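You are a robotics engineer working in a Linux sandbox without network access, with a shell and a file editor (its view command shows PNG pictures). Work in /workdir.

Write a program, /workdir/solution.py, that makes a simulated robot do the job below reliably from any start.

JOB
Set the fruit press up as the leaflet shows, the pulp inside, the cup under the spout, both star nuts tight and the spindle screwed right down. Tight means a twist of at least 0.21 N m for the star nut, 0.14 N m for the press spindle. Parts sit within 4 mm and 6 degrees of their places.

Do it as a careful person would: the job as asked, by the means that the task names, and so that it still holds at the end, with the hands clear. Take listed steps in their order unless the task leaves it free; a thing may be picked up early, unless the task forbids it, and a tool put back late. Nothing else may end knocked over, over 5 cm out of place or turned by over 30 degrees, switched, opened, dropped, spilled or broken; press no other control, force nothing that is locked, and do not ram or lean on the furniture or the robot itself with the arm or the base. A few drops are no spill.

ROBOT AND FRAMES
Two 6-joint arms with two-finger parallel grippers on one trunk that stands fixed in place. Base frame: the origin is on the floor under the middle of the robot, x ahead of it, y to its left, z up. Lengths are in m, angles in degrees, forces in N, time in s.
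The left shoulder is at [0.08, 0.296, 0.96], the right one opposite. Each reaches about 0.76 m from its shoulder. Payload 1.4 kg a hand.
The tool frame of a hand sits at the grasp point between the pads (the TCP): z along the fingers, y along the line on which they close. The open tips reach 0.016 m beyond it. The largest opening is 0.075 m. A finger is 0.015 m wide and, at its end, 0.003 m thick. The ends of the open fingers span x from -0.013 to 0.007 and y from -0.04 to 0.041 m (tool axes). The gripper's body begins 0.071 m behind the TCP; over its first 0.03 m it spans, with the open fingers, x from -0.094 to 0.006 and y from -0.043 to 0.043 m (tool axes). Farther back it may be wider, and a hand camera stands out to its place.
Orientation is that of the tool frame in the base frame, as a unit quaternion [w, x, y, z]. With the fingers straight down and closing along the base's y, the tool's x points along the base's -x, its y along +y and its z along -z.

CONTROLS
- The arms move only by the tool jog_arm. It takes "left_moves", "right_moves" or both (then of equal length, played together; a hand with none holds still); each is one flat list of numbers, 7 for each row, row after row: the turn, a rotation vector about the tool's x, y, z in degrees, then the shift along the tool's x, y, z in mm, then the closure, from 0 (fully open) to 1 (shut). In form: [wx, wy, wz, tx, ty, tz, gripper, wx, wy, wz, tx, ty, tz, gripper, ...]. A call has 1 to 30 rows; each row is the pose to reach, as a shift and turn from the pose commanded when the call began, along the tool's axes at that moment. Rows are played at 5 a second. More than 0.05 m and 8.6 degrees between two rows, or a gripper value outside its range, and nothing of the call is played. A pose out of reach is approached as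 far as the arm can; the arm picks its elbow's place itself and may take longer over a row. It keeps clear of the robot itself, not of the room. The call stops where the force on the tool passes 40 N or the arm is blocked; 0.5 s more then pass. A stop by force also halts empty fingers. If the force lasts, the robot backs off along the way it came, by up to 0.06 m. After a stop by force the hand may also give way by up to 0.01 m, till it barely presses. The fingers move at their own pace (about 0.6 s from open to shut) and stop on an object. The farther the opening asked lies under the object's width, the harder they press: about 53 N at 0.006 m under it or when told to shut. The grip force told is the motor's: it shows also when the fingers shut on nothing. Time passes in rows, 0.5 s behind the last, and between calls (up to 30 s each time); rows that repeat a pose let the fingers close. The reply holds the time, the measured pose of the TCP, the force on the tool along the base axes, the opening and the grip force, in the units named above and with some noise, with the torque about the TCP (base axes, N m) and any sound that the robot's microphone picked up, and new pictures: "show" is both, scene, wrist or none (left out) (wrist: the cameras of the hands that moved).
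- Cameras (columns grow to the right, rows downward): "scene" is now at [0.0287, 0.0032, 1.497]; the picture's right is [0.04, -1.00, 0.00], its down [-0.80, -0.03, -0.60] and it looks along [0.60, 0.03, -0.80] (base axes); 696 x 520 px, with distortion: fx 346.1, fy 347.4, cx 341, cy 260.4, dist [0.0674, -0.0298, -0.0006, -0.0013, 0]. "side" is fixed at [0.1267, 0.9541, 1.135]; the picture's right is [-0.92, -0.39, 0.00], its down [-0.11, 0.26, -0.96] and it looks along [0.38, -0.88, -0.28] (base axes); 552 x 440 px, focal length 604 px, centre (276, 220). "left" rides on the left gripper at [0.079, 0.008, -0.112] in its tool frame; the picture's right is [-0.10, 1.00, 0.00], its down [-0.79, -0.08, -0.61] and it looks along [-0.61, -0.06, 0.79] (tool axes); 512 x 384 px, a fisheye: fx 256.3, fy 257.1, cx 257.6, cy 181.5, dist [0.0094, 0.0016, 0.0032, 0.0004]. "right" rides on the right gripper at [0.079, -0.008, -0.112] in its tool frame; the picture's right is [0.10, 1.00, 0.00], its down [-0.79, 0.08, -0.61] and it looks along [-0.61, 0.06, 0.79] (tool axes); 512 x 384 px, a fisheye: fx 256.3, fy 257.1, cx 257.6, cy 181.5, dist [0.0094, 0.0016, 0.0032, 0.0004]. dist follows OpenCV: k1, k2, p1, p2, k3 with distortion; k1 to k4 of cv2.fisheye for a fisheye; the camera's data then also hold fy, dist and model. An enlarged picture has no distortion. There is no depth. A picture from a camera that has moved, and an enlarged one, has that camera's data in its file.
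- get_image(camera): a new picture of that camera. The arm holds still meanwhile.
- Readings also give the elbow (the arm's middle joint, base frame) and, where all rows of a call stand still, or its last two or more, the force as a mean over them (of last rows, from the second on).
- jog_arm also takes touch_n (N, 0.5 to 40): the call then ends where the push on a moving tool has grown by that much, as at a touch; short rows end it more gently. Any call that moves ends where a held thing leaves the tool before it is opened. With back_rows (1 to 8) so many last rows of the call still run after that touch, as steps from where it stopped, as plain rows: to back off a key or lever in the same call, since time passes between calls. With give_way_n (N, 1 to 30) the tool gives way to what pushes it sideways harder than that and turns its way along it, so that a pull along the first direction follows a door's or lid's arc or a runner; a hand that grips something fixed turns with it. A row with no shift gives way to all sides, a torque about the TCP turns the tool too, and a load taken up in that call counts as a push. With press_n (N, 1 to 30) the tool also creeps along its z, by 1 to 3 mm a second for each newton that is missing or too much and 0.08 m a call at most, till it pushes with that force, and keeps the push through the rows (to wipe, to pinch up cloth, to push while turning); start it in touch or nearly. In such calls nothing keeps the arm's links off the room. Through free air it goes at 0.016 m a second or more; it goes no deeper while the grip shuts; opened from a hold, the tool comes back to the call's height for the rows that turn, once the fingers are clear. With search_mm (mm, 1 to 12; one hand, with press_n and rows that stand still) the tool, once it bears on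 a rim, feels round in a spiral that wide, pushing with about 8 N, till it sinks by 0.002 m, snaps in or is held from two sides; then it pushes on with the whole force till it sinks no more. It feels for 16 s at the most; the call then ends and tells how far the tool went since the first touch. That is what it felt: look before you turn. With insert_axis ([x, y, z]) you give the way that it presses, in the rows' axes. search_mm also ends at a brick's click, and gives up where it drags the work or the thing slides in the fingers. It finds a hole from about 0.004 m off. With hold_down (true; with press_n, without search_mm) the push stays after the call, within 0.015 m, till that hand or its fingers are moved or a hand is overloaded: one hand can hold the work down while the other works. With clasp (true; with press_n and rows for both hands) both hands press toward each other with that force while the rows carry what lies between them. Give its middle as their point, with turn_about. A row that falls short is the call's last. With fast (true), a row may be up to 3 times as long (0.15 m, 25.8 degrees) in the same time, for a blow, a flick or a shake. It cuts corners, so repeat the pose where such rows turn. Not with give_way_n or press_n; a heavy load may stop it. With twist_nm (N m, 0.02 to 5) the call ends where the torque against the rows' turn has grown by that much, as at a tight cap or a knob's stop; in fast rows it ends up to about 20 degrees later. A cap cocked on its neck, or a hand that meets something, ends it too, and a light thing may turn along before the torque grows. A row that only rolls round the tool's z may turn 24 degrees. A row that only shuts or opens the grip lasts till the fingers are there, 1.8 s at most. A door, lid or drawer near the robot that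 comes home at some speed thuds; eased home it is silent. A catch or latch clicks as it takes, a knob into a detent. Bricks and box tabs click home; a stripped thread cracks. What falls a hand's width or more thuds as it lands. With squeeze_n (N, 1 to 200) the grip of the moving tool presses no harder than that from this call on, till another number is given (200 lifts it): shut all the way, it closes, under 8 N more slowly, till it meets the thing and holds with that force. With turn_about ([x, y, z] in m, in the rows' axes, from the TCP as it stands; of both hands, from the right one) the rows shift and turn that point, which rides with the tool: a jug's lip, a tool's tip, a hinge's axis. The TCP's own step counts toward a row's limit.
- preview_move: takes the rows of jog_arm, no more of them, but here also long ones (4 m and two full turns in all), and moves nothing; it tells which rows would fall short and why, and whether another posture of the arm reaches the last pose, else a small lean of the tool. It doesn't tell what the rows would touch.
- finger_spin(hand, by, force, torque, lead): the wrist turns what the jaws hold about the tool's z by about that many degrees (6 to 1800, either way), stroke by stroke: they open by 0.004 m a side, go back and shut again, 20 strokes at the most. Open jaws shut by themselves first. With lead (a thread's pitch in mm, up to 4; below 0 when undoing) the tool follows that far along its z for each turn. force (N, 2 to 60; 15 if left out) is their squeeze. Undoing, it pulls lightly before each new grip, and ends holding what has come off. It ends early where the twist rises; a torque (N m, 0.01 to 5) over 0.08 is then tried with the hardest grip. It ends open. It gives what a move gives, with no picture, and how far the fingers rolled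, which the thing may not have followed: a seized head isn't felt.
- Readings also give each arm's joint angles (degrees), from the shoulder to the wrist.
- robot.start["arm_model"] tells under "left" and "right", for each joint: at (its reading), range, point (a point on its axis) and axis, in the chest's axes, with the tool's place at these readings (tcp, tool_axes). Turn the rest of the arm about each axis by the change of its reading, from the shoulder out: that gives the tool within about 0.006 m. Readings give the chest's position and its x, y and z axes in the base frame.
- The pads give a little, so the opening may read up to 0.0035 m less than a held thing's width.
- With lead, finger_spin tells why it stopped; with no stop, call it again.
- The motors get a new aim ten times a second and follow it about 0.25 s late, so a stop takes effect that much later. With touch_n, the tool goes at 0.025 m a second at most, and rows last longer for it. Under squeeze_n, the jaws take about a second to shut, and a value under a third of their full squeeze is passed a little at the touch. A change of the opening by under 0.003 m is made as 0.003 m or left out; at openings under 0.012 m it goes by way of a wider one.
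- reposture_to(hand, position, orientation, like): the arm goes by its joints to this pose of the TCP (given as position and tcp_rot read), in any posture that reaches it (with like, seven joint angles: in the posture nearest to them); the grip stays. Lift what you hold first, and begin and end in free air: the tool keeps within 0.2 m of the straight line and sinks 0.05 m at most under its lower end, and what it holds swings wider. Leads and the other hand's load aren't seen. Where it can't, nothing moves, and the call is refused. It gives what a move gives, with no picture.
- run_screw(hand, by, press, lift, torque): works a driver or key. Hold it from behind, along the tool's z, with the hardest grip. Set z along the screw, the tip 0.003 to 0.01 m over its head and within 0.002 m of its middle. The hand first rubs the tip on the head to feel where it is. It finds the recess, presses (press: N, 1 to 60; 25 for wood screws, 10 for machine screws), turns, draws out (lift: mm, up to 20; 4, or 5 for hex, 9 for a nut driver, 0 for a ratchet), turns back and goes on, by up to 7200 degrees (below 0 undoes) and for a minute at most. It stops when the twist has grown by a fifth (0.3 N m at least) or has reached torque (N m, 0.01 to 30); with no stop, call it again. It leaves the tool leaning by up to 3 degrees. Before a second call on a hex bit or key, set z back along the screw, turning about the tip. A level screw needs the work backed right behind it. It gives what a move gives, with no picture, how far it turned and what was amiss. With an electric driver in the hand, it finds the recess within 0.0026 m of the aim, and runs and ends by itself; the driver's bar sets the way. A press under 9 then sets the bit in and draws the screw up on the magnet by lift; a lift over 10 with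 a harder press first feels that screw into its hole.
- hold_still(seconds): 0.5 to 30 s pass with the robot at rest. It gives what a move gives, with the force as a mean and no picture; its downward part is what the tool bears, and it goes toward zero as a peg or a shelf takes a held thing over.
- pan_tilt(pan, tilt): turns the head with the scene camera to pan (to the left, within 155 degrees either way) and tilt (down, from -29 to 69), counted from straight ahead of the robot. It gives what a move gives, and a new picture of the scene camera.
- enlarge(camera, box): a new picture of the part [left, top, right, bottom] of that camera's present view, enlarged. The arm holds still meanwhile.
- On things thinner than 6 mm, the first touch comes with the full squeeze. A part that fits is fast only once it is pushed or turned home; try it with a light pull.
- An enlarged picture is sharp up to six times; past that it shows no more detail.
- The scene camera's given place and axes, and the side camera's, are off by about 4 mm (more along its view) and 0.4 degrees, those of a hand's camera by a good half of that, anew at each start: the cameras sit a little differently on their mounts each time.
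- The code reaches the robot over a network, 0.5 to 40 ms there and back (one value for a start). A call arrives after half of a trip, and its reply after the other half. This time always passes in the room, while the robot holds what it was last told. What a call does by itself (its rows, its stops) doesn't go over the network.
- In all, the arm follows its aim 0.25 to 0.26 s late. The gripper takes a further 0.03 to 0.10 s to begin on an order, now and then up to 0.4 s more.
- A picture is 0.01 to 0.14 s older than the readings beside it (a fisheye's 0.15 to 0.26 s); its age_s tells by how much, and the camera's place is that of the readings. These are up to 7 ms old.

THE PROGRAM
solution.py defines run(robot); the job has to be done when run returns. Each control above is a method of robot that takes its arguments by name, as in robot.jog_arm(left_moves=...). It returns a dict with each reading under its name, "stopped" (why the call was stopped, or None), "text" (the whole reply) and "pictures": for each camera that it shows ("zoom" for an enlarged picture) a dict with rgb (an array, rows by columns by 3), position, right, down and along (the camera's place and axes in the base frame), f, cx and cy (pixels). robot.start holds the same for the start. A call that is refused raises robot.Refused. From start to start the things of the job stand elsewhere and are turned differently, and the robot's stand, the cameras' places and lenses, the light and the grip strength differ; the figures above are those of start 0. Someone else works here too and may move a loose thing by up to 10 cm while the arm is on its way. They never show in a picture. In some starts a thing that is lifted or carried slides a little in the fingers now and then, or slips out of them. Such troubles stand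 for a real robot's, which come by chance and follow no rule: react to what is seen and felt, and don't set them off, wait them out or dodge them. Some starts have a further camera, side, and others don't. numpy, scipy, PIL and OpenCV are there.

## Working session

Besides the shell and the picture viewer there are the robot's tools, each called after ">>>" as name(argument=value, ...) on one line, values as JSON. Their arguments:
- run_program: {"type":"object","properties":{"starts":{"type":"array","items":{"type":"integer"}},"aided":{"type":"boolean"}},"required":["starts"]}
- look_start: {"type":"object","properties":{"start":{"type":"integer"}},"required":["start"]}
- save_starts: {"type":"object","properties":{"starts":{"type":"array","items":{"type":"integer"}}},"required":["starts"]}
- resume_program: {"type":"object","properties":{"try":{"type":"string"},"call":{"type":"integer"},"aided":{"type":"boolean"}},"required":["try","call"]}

Start 0 reads:
t: 0.0
left_position: [0.3572, 0.2276, 0.982]
left_tcp_rot: [0.004, 0.002, 1.0, 0.003]
left_force: [0.4, 0.3, 0.4]
left_ft_torque: [0.04, -0.02, 0.0]
left_finger_gap: 0.075
left_grasp_force: 0.0
left_joint angles: [12.2, 16.6, 0.0, 85.0, 78.0, 90.4, 11.9]
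left_elbow: [0.1527, 0.2801, 1.213]
right_position: [0.2682, -0.0497, 1.0061]
right_tcp_rot: [0.004, -0.007, 1.0, 0.001]
right_force: [0.4, -0.1, -0.6]
right_ft_torque: [0.03, -0.02, 0.05]
right_finger_gap: 0.075
right_grasp_force: 0.1
right_joint angles: [45.0, 18.7, 0.0, 76.7, 84.2, 90.3, 44.2]
right_elbow: [0.1341, -0.2259, 1.2099]
chest position: [-0.0002, 0.0, 0.9601]
chest axes: [[1.0, 0.0, 0.0], [0.0, 1.0, 0.0], [0.0, 0.0, 1.0]]
head pan, tilt: [2.5, 53.1]
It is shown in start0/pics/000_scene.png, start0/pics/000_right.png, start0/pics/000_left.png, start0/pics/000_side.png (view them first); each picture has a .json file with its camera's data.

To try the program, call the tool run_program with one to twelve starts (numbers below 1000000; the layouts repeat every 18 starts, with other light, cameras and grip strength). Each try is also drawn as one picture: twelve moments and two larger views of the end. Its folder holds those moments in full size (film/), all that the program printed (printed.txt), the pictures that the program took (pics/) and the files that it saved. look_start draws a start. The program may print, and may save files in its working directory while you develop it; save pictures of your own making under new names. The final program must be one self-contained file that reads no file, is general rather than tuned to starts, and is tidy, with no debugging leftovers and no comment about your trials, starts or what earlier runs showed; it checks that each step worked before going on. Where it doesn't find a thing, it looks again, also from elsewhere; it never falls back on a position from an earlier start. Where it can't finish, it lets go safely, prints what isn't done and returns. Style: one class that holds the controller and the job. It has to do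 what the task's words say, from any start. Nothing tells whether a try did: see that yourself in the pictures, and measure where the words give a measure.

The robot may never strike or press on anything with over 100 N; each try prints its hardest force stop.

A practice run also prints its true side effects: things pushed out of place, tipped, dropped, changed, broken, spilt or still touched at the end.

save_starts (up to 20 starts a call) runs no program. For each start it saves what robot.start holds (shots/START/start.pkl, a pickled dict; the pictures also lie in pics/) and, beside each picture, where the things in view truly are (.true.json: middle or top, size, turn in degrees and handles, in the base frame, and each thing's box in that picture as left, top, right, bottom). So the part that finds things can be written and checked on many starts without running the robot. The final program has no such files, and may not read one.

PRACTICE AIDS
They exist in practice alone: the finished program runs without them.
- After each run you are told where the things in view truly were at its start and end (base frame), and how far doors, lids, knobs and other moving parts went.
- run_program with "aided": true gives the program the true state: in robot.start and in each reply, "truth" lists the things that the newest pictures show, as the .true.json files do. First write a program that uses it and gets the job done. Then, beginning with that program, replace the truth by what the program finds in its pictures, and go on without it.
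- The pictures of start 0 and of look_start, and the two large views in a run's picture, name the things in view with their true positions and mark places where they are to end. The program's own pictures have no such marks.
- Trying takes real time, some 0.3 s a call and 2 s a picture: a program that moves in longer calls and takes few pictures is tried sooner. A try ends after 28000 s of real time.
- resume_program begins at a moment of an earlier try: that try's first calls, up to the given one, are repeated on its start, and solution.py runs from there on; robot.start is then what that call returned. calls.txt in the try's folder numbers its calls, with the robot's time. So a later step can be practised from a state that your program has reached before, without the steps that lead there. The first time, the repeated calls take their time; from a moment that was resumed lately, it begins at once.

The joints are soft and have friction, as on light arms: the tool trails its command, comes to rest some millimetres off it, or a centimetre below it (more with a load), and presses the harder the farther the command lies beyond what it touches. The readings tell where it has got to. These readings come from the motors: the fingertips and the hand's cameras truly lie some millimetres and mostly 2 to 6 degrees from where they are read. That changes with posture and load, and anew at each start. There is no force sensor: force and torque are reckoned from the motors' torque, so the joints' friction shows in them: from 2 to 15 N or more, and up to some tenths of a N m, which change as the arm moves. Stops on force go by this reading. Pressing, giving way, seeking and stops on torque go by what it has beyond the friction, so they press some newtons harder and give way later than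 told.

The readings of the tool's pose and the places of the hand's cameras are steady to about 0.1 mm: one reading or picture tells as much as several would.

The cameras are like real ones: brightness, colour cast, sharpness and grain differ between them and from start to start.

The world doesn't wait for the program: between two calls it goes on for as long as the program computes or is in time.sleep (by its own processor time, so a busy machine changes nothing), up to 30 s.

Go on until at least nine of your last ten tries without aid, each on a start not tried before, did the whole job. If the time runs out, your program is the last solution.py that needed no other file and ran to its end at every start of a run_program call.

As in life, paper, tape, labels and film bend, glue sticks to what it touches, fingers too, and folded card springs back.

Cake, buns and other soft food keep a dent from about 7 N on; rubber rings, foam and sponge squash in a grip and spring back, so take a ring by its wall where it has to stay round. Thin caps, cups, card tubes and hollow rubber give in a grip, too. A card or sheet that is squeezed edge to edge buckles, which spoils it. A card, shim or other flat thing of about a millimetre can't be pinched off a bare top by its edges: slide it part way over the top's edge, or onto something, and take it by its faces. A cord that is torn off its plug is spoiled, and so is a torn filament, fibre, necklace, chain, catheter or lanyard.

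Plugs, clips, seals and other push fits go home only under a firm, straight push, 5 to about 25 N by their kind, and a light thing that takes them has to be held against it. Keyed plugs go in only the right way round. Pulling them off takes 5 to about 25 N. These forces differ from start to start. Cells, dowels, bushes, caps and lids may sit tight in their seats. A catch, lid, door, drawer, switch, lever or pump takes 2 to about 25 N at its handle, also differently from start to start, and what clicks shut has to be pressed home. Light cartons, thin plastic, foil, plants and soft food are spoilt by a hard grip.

```bash
cd /workdir; ls -laR . | head -50; cat start0/pics/*.json; nproc; free -g; python3 -c "import cv2, numpy, scipy; print(cv2.__version__, numpy.__version__, scipy.__version__)"; pip list 2>/dev/null
```

```text
.:
total 16
drwxr-xr-x  4 agent agent 4096 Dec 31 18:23 .
drwxr-xr-x 22 root  root  4096 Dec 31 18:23 ..
drwxr-xr-x  2 agent agent 4096 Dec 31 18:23 pics
drwxr-xr-x  3 agent agent 4096 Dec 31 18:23 start0

./pics:
total 8
drwxr-xr-x 2 agent agent 4096 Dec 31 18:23 .
drwxr-xr-x 4 agent agent 4096 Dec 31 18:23 ..

./start0:
total 12
drwxr-xr-x 3 agent agent 4096 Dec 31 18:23 .
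drwxr-xr-x 4 agent agent 4096 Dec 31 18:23 ..
drwxr-xr-x 2 agent agent 4096 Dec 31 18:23 pics

./start0/pics:
total 1444
drwxr-xr-x 2 agent agent   4096 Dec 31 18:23 .
drwxr-xr-x 3 agent agent   4096 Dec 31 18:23 ..
-rw-r--r-- 1 agent agent    272 Jan  1  1970 000_left.json
-rw-r--r-- 1 agent agent 281251 Jan  1  1970 000_left.png
-rw-r--r-- 1 agent agent    271 Jan  1  1970 000_right.json
-rw-r--r-- 1 agent agent 269346 Jan  1  1970 000_right.png
-rw-r--r-- 1 agent agent    277 Jan  1  1970 000_scene.json
-rw-r--r-- 1 agent agent 508128 Jan  1  1970 000_scene.png
-rw-r--r-- 1 agent agent    198 Jan  1  1970 000_side.json
-rw-r--r-- 1 agent agent 385472 Jan  1  1970 000_side.png
{"position": [0.2774, 0.235, 1.0941], "right": [0.1025, 0.9947, 0.006], "down": [0.7811, -0.0843, 0.6188], "along": [0.6159, -0.0587, -0.7856], "f": 256.3, "cx": 257.6, "cy": 181.5, "fy": 257.1, "dist": [0.0094, 0.0016, 0.0032, 0.0004], "model": "fisheye", "age_s": 0.232}{"position": [0.187, -0.0588, 1.117], "right": [-0.1108, 0.9938, 0.0003], "down": [0.7799, 0.0868, 0.6199], "along": [0.616, 0.0689, -0.7847], "f": 256.3, "cx": 257.6, "cy": 181.5, "fy": 257.1, "dist": [0.0094, 0.0016, 0.0032, 0.0004], "model": "fisheye", "age_s": 0.162}{"position": [0.0287, 0.0032, 1.497], "right": [0.0434, -0.9991, 0.0], "down": [-0.7987, -0.0347, -0.6007], "along": [0.6001, 0.0261, -0.7995], "f": 346.1, "cx": 341.0, "cy": 260.4, "fy": 347.4, "dist": [0.0674, -0.0298, -0.0006, -0.0013, 0], "model": "radial", "age_s": 0.029}{"position": [0.1267, 0.9541, 1.135], "right": [-0.9196, -0.3928, 0.0], "down": [-0.1091, 0.2554, -0.9606], "along": [0.3774, -0.8834, -0.2778], "f": 604.4, "cx": 276.0, "cy": 220.0, "age_s": 0.063}2
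               total        used        free      shared  buff/cache   available
Mem:               3           0           3           0           0           3
Swap:              0           0           0
4.12.0 2.3.5 1.16.1
```

View /workdir/start0/pics/000_scene.png

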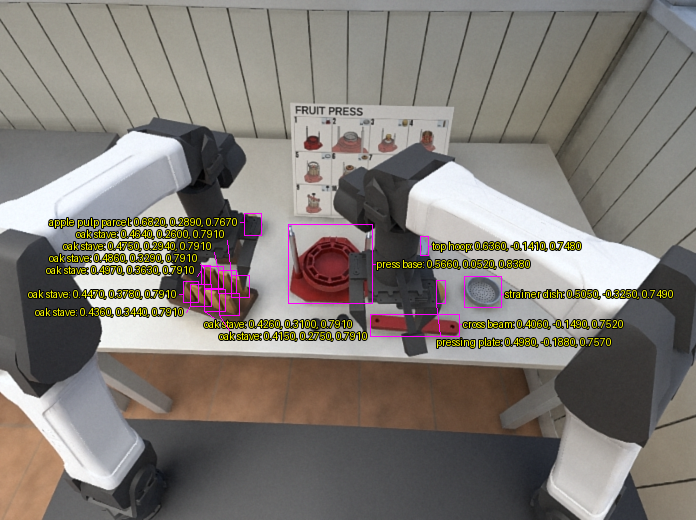

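View /workdir/start0/pics/000_right.png

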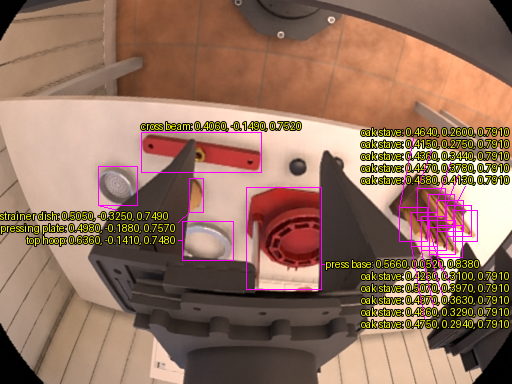

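View /workdir/start0/pics/000_left.png

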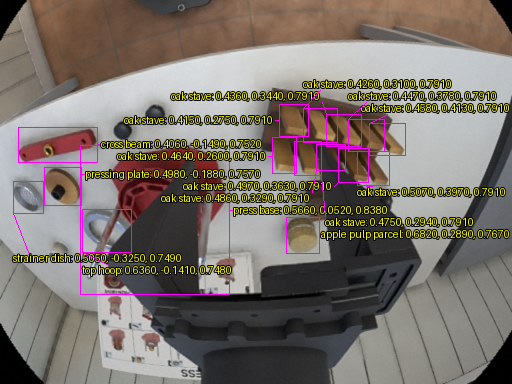

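View /workdir/start0/pics/000_side.png

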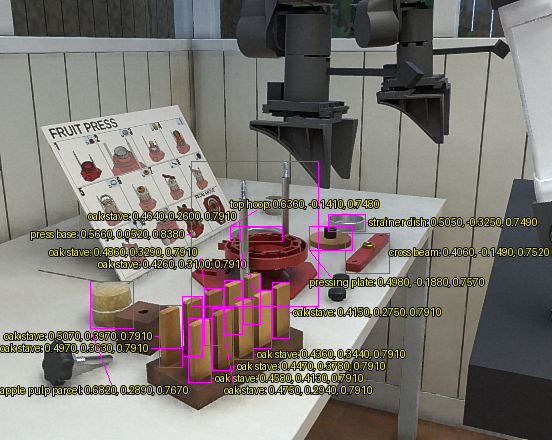

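>>> save_starts(starts=[0,1,2,3,4,5,6,7,8,9,10,11,12,13,14,15,16,17])

```text
shots/0: start.pkl, pics/000_scene.true.json, pics/000_right.true.json, pics/000_left.true.json, pics/000_side.true.json
shots/1: start.pkl, pics/000_scene.true.json, pics/000_right.true.json, pics/000_left.true.json, pics/000_side.true.json
shots/2: start.pkl, pics/000_scene.true.json, pics/000_right.true.json, pics/000_left.true.json, pics/000_side.true.json
shots/3: start.pkl, pics/000_scene.true.json, pics/000_right.true.json, pics/000_left.true.json, pics/000_side.true.json
shots/4: start.pkl, pics/000_scene.true.json, pics/000_right.true.json, pics/000_left.true.json, pics/000_side.true.json
shots/5: start.pkl, pics/000_scene.true.json, pics/000_right.true.json, pics/000_left.true.json, pics/000_side.true.json
shots/6: start.pkl, pics/000_scene.true.json, pics/000_right.true.json, pics/000_left.true.json, pics/000_side.true.json
shots/7: start.pkl, pics/000_scene.true.json, pics/000_right.true.json, pics/000_left.true.json, pics/000_side.true.json
shots/8: start.pkl, pics/000_scene.true.json, pics/000_right.true.json, pics/000_left.true.json, pics/000_side.true.json
shots/9: start.pkl, pics/000_scene.true.json, pics/000_right.true.json, pics/000_left.true.json, pics/000_side.true.json
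shots/10: start.pkl, pics/000_scene.true.json, pics/000_right.true.json, pics/000_left.true.json, pics/000_side.true.json
shots/11: start.pkl, pics/000_scene.true.json, pics/000_right.true.json, pics/000_left.true.json, pics/000_side.true.json
shots/12: start.pkl, pics/000_scene.true.json, pics/000_right.true.json, pics/000_left.true.json, pics/000_side.true.json
shots/13: start.pkl, pics/000_scene.true.json, pics/000_right.true.json, pics/000_left.true.json, pics/000_side.true.json
shots/14: start.pkl, pics/000_scene.true.json, pics/000_right.true.json, pics/000_left.true.json, pics/000_side.true.json
shots/15: start.pkl, pics/000_scene.true.json, pics/000_right.true.json, pics/000_left.true.json, pics/000_side.true.json
shots/16: start.pkl, pics/000_scene.true.json, pics/000_right.true.json, pics/000_left.true.json, pics/000_side.true.json
shots/17: start.pkl, pics/000_scene.true.json, pics/000_right.true.json, pics/000_left.true.json, pics/000_side.true.json
```

```bash
cd /workdir; ls -R shots/0; python3 -c "
import pickle,json
s=pickle.load(open('shots/0/start.pkl','rb'))
for k,v in s.items():
    if k=='pictures':
        for c,p in v.items(): print(c,{a:(b if a!='rgb' else b.shape) for a,b in p.items()})
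    else: print(k, ':', v)
"; for c in scene left right side; do echo $c; cat shots/0/pics/000_$c.true.json; echo; done
```

```text
shots/0:
pics
start.pkl

shots/0/pics:
000_left.json
000_left.png
000_left.true.json
000_right.json
000_right.png
000_right.true.json
000_scene.json
000_scene.png
000_scene.true.json
000_side.json
000_side.png
000_side.true.json
stopped : None
text : t: 0.0
left_position: [0.3572, 0.2276, 0.982]
left_tcp_rot: [0.004, 0.002, 1.0, 0.003]
left_force: [0.4, 0.3, 0.4]
left_ft_torque: [0.04, -0.02, 0.0]
left_finger_gap: 0.075
left_grasp_force: 0.0
left_joint angles: [12.2, 16.6, 0.0, 85.0, 78.0, 90.4, 11.9]
left_elbow: [0.1527, 0.2801, 1.213]
right_position: [0.2682, -0.0497, 1.0061]
right_tcp_rot: [0.004, -0.007, 1.0, 0.001]
right_force: [0.4, -0.1, -0.6]
right_ft_torque: [0.03, -0.02, 0.05]
right_finger_gap: 0.075
right_grasp_force: 0.1
right_joint angles: [45.0, 18.7, 0.0, 76.7, 84.2, 90.3, 44.2]
right_elbow: [0.1341, -0.2259, 1.2099]
chest position: [-0.0002, 0.0, 0.9601]
chest axes: [[1.0, 0.0, 0.0], [0.0, 1.0, 0.0], [0.0, 0.0, 1.0]]
head pan, tilt: [2.5, 53.1]
t : 0.0
left_position : [0.3572, 0.2276, 0.982]
left_tcp_rot : [0.004, 0.002, 1.0, 0.003]
left_force : [0.4, 0.3, 0.4]
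left_ft_torque : [0.04, -0.02, 0.0]
left_finger_gap : 0.075
left_grasp_force : 0.0
left_joint angles : [12.2, 16.6, 0.0, 85.0, 78.0, 90.4, 11.9]
left_elbow : [0.1527, 0.2801, 1.213]
right_position : [0.2682, -0.0497, 1.0061]
right_tcp_rot : [0.004, -0.007, 1.0, 0.001]
right_force : [0.4, -0.1, -0.6]
right_ft_torque : [0.03, -0.02, 0.05]
right_finger_gap : 0.075
right_grasp_force : 0.1
right_joint angles : [45.0, 18.7, 0.0, 76.7, 84.2, 90.3, 44.2]
right_elbow : [0.1341, -0.2259, 1.2099]
chest position : [-0.0002, 0.0, 0.9601]
chest axes : [[1.0, 0.0, 0.0], [0.0, 1.0, 0.0], [0.0, 0.0, 1.0]]
head pan, tilt : [2.5, 53.1]
scene {'position': array([0.0287, 0.0032, 1.497 ]), 'right': array([ 0.0434, -0.9991,  0.    ]), 'down': array([-0.7987, -0.0347, -0.6007]), 'along': array([ 0.6001,  0.0261, -0.7995]), 'f': 346.1, 'cx': 341.0, 'cy': 260.4, 'fy': 347.4, 'dist': array([ 0.0674, -0.0298, -0.0006, -0.0013,  0.    ]), 'model': 'radial', 'age_s': 0.029, 'rgb': (520, 696, 3)}
right {'position': array([ 0.187 , -0.0588,  1.117 ]), 'right': array([-1.108e-01,  9.938e-01,  3.000e-04]), 'down': array([0.7799, 0.0868, 0.6199]), 'along': array([ 0.616 ,  0.0689, -0.7847]), 'f': 256.3, 'cx': 257.6, 'cy': 181.5, 'fy': 257.1, 'dist': array([0.0094, 0.0016, 0.0032, 0.0004]), 'model': 'fisheye', 'age_s': 0.162, 'rgb': (384, 512, 3)}
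left {'position': array([0.2774, 0.235 , 1.0941]), 'right': array([0.1025, 0.9947, 0.006 ]), 'down': array([ 0.7811, -0.0843,  0.6188]), 'along': array([ 0.6159, -0.0587, -0.7856]), 'f': 256.3, 'cx': 257.6, 'cy': 181.5, 'fy': 257.1, 'dist': array([0.0094, 0.0016, 0.0032, 0.0004]), 'model': 'fisheye', 'age_s': 0.232, 'rgb': (384, 512, 3)}
side {'position': array([0.1267, 0.9541, 1.135 ]), 'right': array([-0.9196, -0.3928,  0.    ]), 'down': array([-0.1091,  0.2554, -0.9606]), 'along': array([ 0.3774, -0.8834, -0.2778]), 'f': 604.4, 'cx': 276.0, 'cy': 220.0, 'age_s': 0.063, 'rgb': (440, 552, 3)}
arm_model : {'left': {'at': [12.15, 16.56, 0.0, 85.01, 78.03, 90.35, 11.92], 'range': [[-148.0, 173.0], [-88.0, 118.0], [0.0, 0.0], [2.0, 175.0], [-88.0, 88.0], [2.0, 178.0], [-118.0, 118.0]], 'point': [[0.06, 0.3, -0.0409], [0.0795, 0.2958, 0.0], [0.0795, 0.2958, 0.0], [0.1531, 0.2799, 0.2531], [0.3995, 0.2269, 0.2627], [0.4386, 0.2185, 0.189], [0.4003, 0.2269, 0.1534]], 'axis': [[0.0, 0.0, -1.0], [0.2105, 0.9776, 0.0], [0.0, 0.0, 0.0], [0.2105, 0.9776, 0.0], [0.2105, 0.9776, 0.0], [0.9776, -0.2105, 0.0069], [-0.0081, -0.0045, 1.0]], 'slides': [False, False, False, False, False, False, False], 'tcp': [0.3573, 0.2277, 0.0221], 'tool_axes': [[-1.0, 0.004, -0.008], [0.004, 1.0, 0.0046], [0.0081, 0.0045, -1.0]]}, 'right': {'at': [45.01, 18.7, 0.0, 76.72, 84.19, 90.3, 44.18], 'range': [[-148.0, 173.0], [-88.0, 118.0], [0.0, 0.0], [2.0, 175.0], [-88.0, 88.0], [2.0, 178.0], [-118.0, 118.0]], 'point': [[0.06, -0.3, -0.0409], [0.0741, -0.2858, 0.0], [0.0741, -0.2858, 0.0], [0.134, -0.226, 0.2501], [0.3104, -0.0495, 0.2867], [0.3387, -0.0212, 0.2129], [0.3111, -0.0491, 0.1774]], 'axis': [[0.0, 0.0, 1.0], [-0.7072, 0.707, 0.0], [0.0, 0.0, 0.0], [-0.7072, 0.707, 0.0], [-0.7072, 0.707, 0.0], [-0.707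, -0.7072, -0.0068], [0.0085, 0.0011, -1.0]], 'slides': [False, False, False, False, False, False, False], 'tcp': [0.2682, -0.0496, 0.046], 'tool_axes': [[-0.9999, -0.0144, -0.0085], [-0.0144, 0.9999, 0.001], [0.0085, 0.0011, -1.0]]}}
scene
{"time_s": 0.0, "things": [{"name": "press base", "centre": [0.566, 0.052, 0.838], "size": [0.208, 0.208, 0.197], "yaw": 90.0, "tilt": 0, "foot_top_z": [0.74, 0.937], "box": [288, 224, 372, 303]}, {"name": "oak stave", "centre": [0.458, 0.413, 0.791], "size": [0.024, 0.009, 0.09], "yaw": -107.0, "tilt": 0, "foot_top_z": [0.746, 0.836]}, {"name": "oak stave", "centre": [0.447, 0.378, 0.791], "size": [0.024, 0.009, 0.09], "yaw": -107.0, "tilt": 0, "foot_top_z": [0.746, 0.836], "box": [183, 281, 198, 302]}, {"name": "oak stave", "centre": [0.436, 0.344, 0.791], "size": [0.024, 0.009, 0.09], "yaw": -107.0, "tilt": 0, "foot_top_z": [0.746, 0.836], "box": [190, 284, 211, 306]}, {"name": "oak stave", "centre": [0.426, 0.31, 0.791], "size": [0.024, 0.009, 0.09], "yaw": -107.0, "tilt": 0, "foot_top_z": [0.746, 0.836], "box": [204, 289, 225, 311]}, {"name": "oak stave", "centre": [0.415, 0.275, 0.791], "size": [0.024, 0.009, 0.09], "yaw": -107.0, "tilt": 0, "foot_top_z": [0.746, 0.836], "box": [219, 293, 239, 315]}, {"name": "oak stave", "centre": [0.507, 0.397, 0.791], "size": [0.024, 0.009, 0.09], "yaw": -107.0, "tilt": 0, "foot_top_z": [0.746, 0.836]}, {"name": "oak stave", "centre": [0.497, 0.363, 0.791], "size": [0.024, 0.009, 0.09], "yaw": -107.0, "tilt": 0, "foot_top_z": [0.746, 0.836], "box": [201, 265, 210, 284]}, {"name": "oak stave", "centre": [0.486, 0.329, 0.791], "size": [0.024, 0.009, 0.09], "yaw": -107.0, "tilt": 0, "foot_top_z": [0.746, 0.836], "box": [204, 266, 223, 288]}, {"name": "oak stave", "centre": [0.475, 0.294, 0.791],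 "size": [0.024, 0.009, 0.09], "yaw": -107.0, "tilt": 0, "foot_top_z": [0.746, 0.836], "box": [218, 270, 236, 293]}, {"name": "oak stave", "centre": [0.464, 0.26, 0.791], "size": [0.024, 0.009, 0.09], "yaw": -107.0, "tilt": 0, "foot_top_z": [0.746, 0.836], "box": [231, 275, 249, 297]}, {"name": "strainer dish", "centre": [0.505, -0.325, 0.749], "size": [0.083, 0.083, 0.018], "yaw": 101.0, "tilt": 0, "foot_top_z": [0.74, 0.758], "box": [464, 276, 501, 307]}, {"name": "apple pulp parcel", "centre": [0.682, 0.289, 0.767], "size": [0.06, 0.06, 0.054], "yaw": -139.0, "tilt": 0, "foot_top_z": [0.74, 0.794], "box": [244, 213, 261, 235]}, {"name": "top hoop", "centre": [0.636, -0.141, 0.748], "size": [0.125, 0.125, 0.016], "yaw": -93.0, "tilt": 0, "foot_top_z": [0.74, 0.756], "box": [420, 236, 428, 255]}, {"name": "pressing plate", "centre": [0.498, -0.188, 0.757], "size": [0.089, 0.089, 0.034], "yaw": 93.0, "tilt": 0, "foot_top_z": [0.74, 0.774], "box": [436, 280, 445, 303]}, {"name": "cross beam", "centre": [0.406, -0.149, 0.752], "size": [0.204, 0.03, 0.024], "yaw": -92.0, "tilt": 0, "foot_top_z": [0.74, 0.764], "box": [370, 314, 459, 336]}]}
left
{"time_s": 0.0, "things": [{"name": "press base", "centre": [0.566, 0.052, 0.838], "size": [0.208, 0.208, 0.197], "yaw": 90.0, "tilt": 0, "foot_top_z": [0.74, 0.937], "box": [80, 145, 229, 294]}, {"name": "oak stave", "centre": [0.458, 0.413, 0.791], "size": [0.024, 0.009, 0.09], "yaw": -107.0, "tilt": 0, "foot_top_z": [0.746, 0.836], "box": [369, 123, 405, 155]}, {"name": "oak stave", "centre": [0.447, 0.378, 0.791], "size": [0.024, 0.009, 0.09], "yaw": -107.0, "tilt": 0, "foot_top_z": [0.746, 0.836], "box": [348, 119, 384, 151]}, {"name": "oak stave", "centre": [0.436, 0.344, 0.791], "size": [0.024, 0.009, 0.09], "yaw": -107.0, "tilt":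 0, "foot_top_z": [0.746, 0.836], "box": [326, 114, 361, 146]}, {"name": "oak stave", "centre": [0.426, 0.31, 0.791], "size": [0.024, 0.009, 0.09], "yaw": -107.0, "tilt": 0, "foot_top_z": [0.746, 0.836], "box": [303, 108, 337, 142]}, {"name": "oak stave", "centre": [0.415, 0.275, 0.791], "size": [0.024, 0.009, 0.09], "yaw": -107.0, "tilt": 0, "foot_top_z": [0.746, 0.836], "box": [279, 104, 308, 136]}, {"name": "oak stave", "centre": [0.507, 0.397, 0.791], "size": [0.024, 0.009, 0.09], "yaw": -107.0, "tilt": 0, "foot_top_z": [0.746, 0.836], "box": [357, 151, 389, 185]}, {"name": "oak stave", "centre": [0.497, 0.363, 0.791], "size": [0.024, 0.009, 0.09], "yaw": -107.0, "tilt": 0, "foot_top_z": [0.746, 0.836], "box": [338, 148, 368, 182]}, {"name": "oak stave", "centre": [0.486, 0.329, 0.791], "size": [0.024, 0.009, 0.09], "yaw": -107.0, "tilt": 0, "foot_top_z": [0.746, 0.836], "box": [316, 144, 345, 170]}, {"name": "oak stave", "centre": [0.475, 0.294, 0.791], "size": [0.024, 0.009, 0.09], "yaw": -107.0, "tilt": 0, "foot_top_z": [0.746, 0.836], "box": [294, 141, 321, 175]}, {"name": "oak stave", "centre": [0.464, 0.26, 0.791], "size": [0.024, 0.009, 0.09], "yaw": -107.0, "tilt": 0, "foot_top_z": [0.746, 0.836], "box": [272, 137, 296, 173]}, {"name": "strainer dish", "centre": [0.505, -0.325, 0.749], "size": [0.083, 0.083, 0.018], "yaw": 101.0, "tilt": 0, "foot_top_z": [0.74, 0.758], "box": [13, 181, 43, 213]}, {"name": "apple pulp parcel", "centre": [0.682, 0.289, 0.767], "size": [0.06, 0.06, 0.054], "yaw": -139.0, "tilt": 0, "foot_top_z": [0.74, 0.794], "box": [286, 217, 319, 253]}, {"name": "top hoop", "centre": [0.636, -0.141, 0.748], "size": [0.125, 0.125, 0.016], "yaw": -93.0, "tilt": 0, "foot_top_z": [0.74, 0.756], "box": [82, 209, 131, 252]}, {"name": "pressing plate",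 "centre": [0.498, -0.188, 0.757], "size": [0.089, 0.089, 0.034], "yaw": 93.0, "tilt": 0, "foot_top_z": [0.74, 0.774], "box": [44, 167, 81, 205]}, {"name": "cross beam", "centre": [0.406, -0.149, 0.752], "size": [0.204, 0.03, 0.024], "yaw": -92.0, "tilt": 0, "foot_top_z": [0.74, 0.764], "box": [18, 127, 97, 162]}]}
right
{"time_s": 0.0, "things": [{"name": "press base", "centre": [0.566, 0.052, 0.838], "size": [0.208, 0.208, 0.197], "yaw": 90.0, "tilt": 0, "foot_top_z": [0.74, 0.937], "box": [246, 187, 321, 289]}, {"name": "oak stave", "centre": [0.458, 0.413, 0.791], "size": [0.024, 0.009, 0.09], "yaw": -107.0, "tilt": 0, "foot_top_z": [0.746, 0.836], "box": [453, 210, 477, 241]}, {"name": "oak stave", "centre": [0.447, 0.378, 0.791], "size": [0.024, 0.009, 0.09], "yaw": -107.0, "tilt": 0, "foot_top_z": [0.746, 0.836], "box": [446, 205, 471, 236]}, {"name": "oak stave", "centre": [0.436, 0.344, 0.791], "size": [0.024, 0.009, 0.09], "yaw": -107.0, "tilt": 0, "foot_top_z": [0.746, 0.836], "box": [437, 200, 463, 231]}, {"name": "oak stave", "centre": [0.426, 0.31, 0.791], "size": [0.024, 0.009, 0.09], "yaw": -107.0, "tilt": 0, "foot_top_z": [0.746, 0.836], "box": [428, 194, 454, 227]}, {"name": "oak stave", "centre": [0.415, 0.275, 0.791], "size": [0.024, 0.009, 0.09], "yaw": -107.0, "tilt": 0, "foot_top_z": [0.746, 0.836], "box": [417, 188, 445, 220]}, {"name": "oak stave", "centre": [0.507, 0.397, 0.791], "size": [0.024, 0.009, 0.09], "yaw": -107.0, "tilt": 0, "foot_top_z": [0.746, 0.836], "box": [437, 225, 462, 257]}, {"name": "oak stave", "centre": [0.497, 0.363, 0.791], "size": [0.024, 0.009, 0.09], "yaw": -107.0, "tilt": 0, "foot_top_z": [0.746, 0.836], "box": [429, 220, 455, 254]}, {"name": "oak stave", "centre": [0.486, 0.329, 0.791], "size": [0.024, 0.009, 0.09],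 "yaw": -107.0, "tilt": 0, "foot_top_z": [0.746, 0.836], "box": [421, 216, 446, 250]}, {"name": "oak stave", "centre": [0.475, 0.294, 0.791], "size": [0.024, 0.009, 0.09], "yaw": -107.0, "tilt": 0, "foot_top_z": [0.746, 0.836], "box": [411, 212, 437, 246]}, {"name": "oak stave", "centre": [0.464, 0.26, 0.791], "size": [0.024, 0.009, 0.09], "yaw": -107.0, "tilt": 0, "foot_top_z": [0.746, 0.836], "box": [399, 207, 427, 241]}, {"name": "strainer dish", "centre": [0.505, -0.325, 0.749], "size": [0.083, 0.083, 0.018], "yaw": 101.0, "tilt": 0, "foot_top_z": [0.74, 0.758], "box": [98, 166, 137, 205]}, {"name": "apple pulp parcel", "centre": [0.682, 0.289, 0.767], "size": [0.06, 0.06, 0.054], "yaw": -139.0, "tilt": 0, "foot_top_z": [0.74, 0.794]}, {"name": "top hoop", "centre": [0.636, -0.141, 0.748], "size": [0.125, 0.125, 0.016], "yaw": -93.0, "tilt": 0, "foot_top_z": [0.74, 0.756], "box": [182, 221, 233, 260]}, {"name": "pressing plate", "centre": [0.498, -0.188, 0.757], "size": [0.089, 0.089, 0.034], "yaw": 93.0, "tilt": 0, "foot_top_z": [0.74, 0.774], "box": [189, 178, 203, 212]}, {"name": "cross beam", "centre": [0.406, -0.149, 0.752], "size": [0.204, 0.03, 0.024], "yaw": -92.0, "tilt": 0, "foot_top_z": [0.74, 0.764], "box": [141, 132, 261, 172]}]}
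side
{"time_s": 0.0, "things": [{"name": "press base", "centre": [0.566, 0.052, 0.838], "size": [0.208, 0.208, 0.197], "yaw": 90.0, "tilt": 0, "foot_top_z": [0.74, 0.937], "box": [191, 161, 318, 306]}, {"name": "oak stave", "centre": [0.458, 0.413, 0.791], "size": [0.024, 0.009, 0.09], "yaw": -107.0, "tilt": 0, "foot_top_z": [0.746, 0.836], "box": [188, 318, 211, 382]}, {"name": "oak stave", "centre": [0.447, 0.378, 0.791], "size": [0.024, 0.009, 0.09], "yaw": -107.0, "tilt": 0, "foot_top_z": [0.746, 0.836], "box": [212, 308, 233, 370]}, {"name": "oak stave", "centre": [0.436, 0.344, 0.791], "size": [0.024, 0.009, 0.09], "yaw": -107.0, "tilt": 0, "foot_top_z": [0.746, 0.836], "box": [233, 298, 253, 359]}, {"name": "oak stave", "centre": [0.426, 0.31, 0.791], "size": [0.024, 0.009, 0.09], "yaw": -107.0, "tilt": 0, "foot_top_z": [0.746, 0.836], "box": [253, 290, 271, 348]}, {"name": "oak stave", "centre": [0.415, 0.275, 0.791], "size": [0.024, 0.009, 0.09], "yaw": -107.0, "tilt": 0, "foot_top_z": [0.746, 0.836], "box": [272, 282, 289, 338]}, {"name": "oak stave", "centre": [0.507, 0.397, 0.791], "size": [0.024, 0.009, 0.09], "yaw": -107.0, "tilt": 0, "foot_top_z": [0.746, 0.836], "box": [159, 305, 182, 367]}, {"name": "oak stave", "centre": [0.497, 0.363, 0.791], "size": [0.024, 0.009, 0.09], "yaw": -107.0, "tilt": 0, "foot_top_z": [0.746, 0.836], "box": [182, 296, 202, 356]}, {"name": "oak stave", "centre": [0.486, 0.329, 0.791], "size": [0.024, 0.009, 0.09], "yaw": -107.0, "tilt": 0, "foot_top_z": [0.746, 0.836], "box": [204, 288, 223, 345]}, {"name": "oak stave", "centre": [0.475, 0.294, 0.791], "size": [0.024, 0.009, 0.09], "yaw": -107.0, "tilt": 0, "foot_top_z": [0.746, 0.836], "box": [224, 280, 242, 334]}, {"name": "oak stave", "centre": [0.464, 0.26, 0.791], "size":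 [0.024, 0.009, 0.09], "yaw": -107.0, "tilt": 0, "foot_top_z": [0.746, 0.836], "box": [243, 273, 260, 324]}, {"name": "strainer dish", "centre": [0.505, -0.325, 0.749], "size": [0.083, 0.083, 0.018], "yaw": 101.0, "tilt": 0, "foot_top_z": [0.74, 0.758], "box": [328, 214, 365, 231]}, {"name": "apple pulp parcel", "centre": [0.682, 0.289, 0.767], "size": [0.06, 0.06, 0.054], "yaw": -139.0, "tilt": 0, "foot_top_z": [0.74, 0.794], "box": [90, 281, 133, 328]}, {"name": "top hoop", "centre": [0.636, -0.141, 0.748], "size": [0.125, 0.125, 0.016], "yaw": -93.0, "tilt": 0, "foot_top_z": [0.74, 0.756], "box": [230, 226, 282, 241]}, {"name": "pressing plate", "centre": [0.498, -0.188, 0.757], "size": [0.089, 0.089, 0.034], "yaw": 93.0, "tilt": 0, "foot_top_z": [0.74, 0.774], "box": [309, 226, 352, 250]}, {"name": "cross beam", "centre": [0.406, -0.149, 0.752], "size": [0.204, 0.03, 0.024], "yaw": -92.0, "tilt": 0, "foot_top_z": [0.74, 0.764], "box": [345, 233, 389, 273]}]}
```

```bash
cd /workdir; mkdir -p tmp; python3 -c "
import cv2, numpy as np
for k in range(3):
    ims=[cv2.imread(f'shots/{i}/pics/000_scene.png') for i in range(k*6,k*6+6)]
    print([i.shape for i in ims])
    g=np.vstack([np.hstack(ims[0:2]),np.hstack(ims[2:4]),np.hstack(ims[4:6])])
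    cv2.imwrite(f'tmp/g{k}.png',g)
"
```

```text
[(520, 696, 3), (520, 696, 3), (520, 696, 3), (520, 696, 3), (520, 696, 3), (520, 696, 3)]
[(520, 696, 3), (520, 696, 3), (520, 696, 3), (520, 696, 3), (520, 696, 3), (520, 696, 3)]
[(520, 696, 3), (520, 696, 3), (520, 696, 3), (520, 696, 3), (520, 696, 3), (520, 696, 3)]
```

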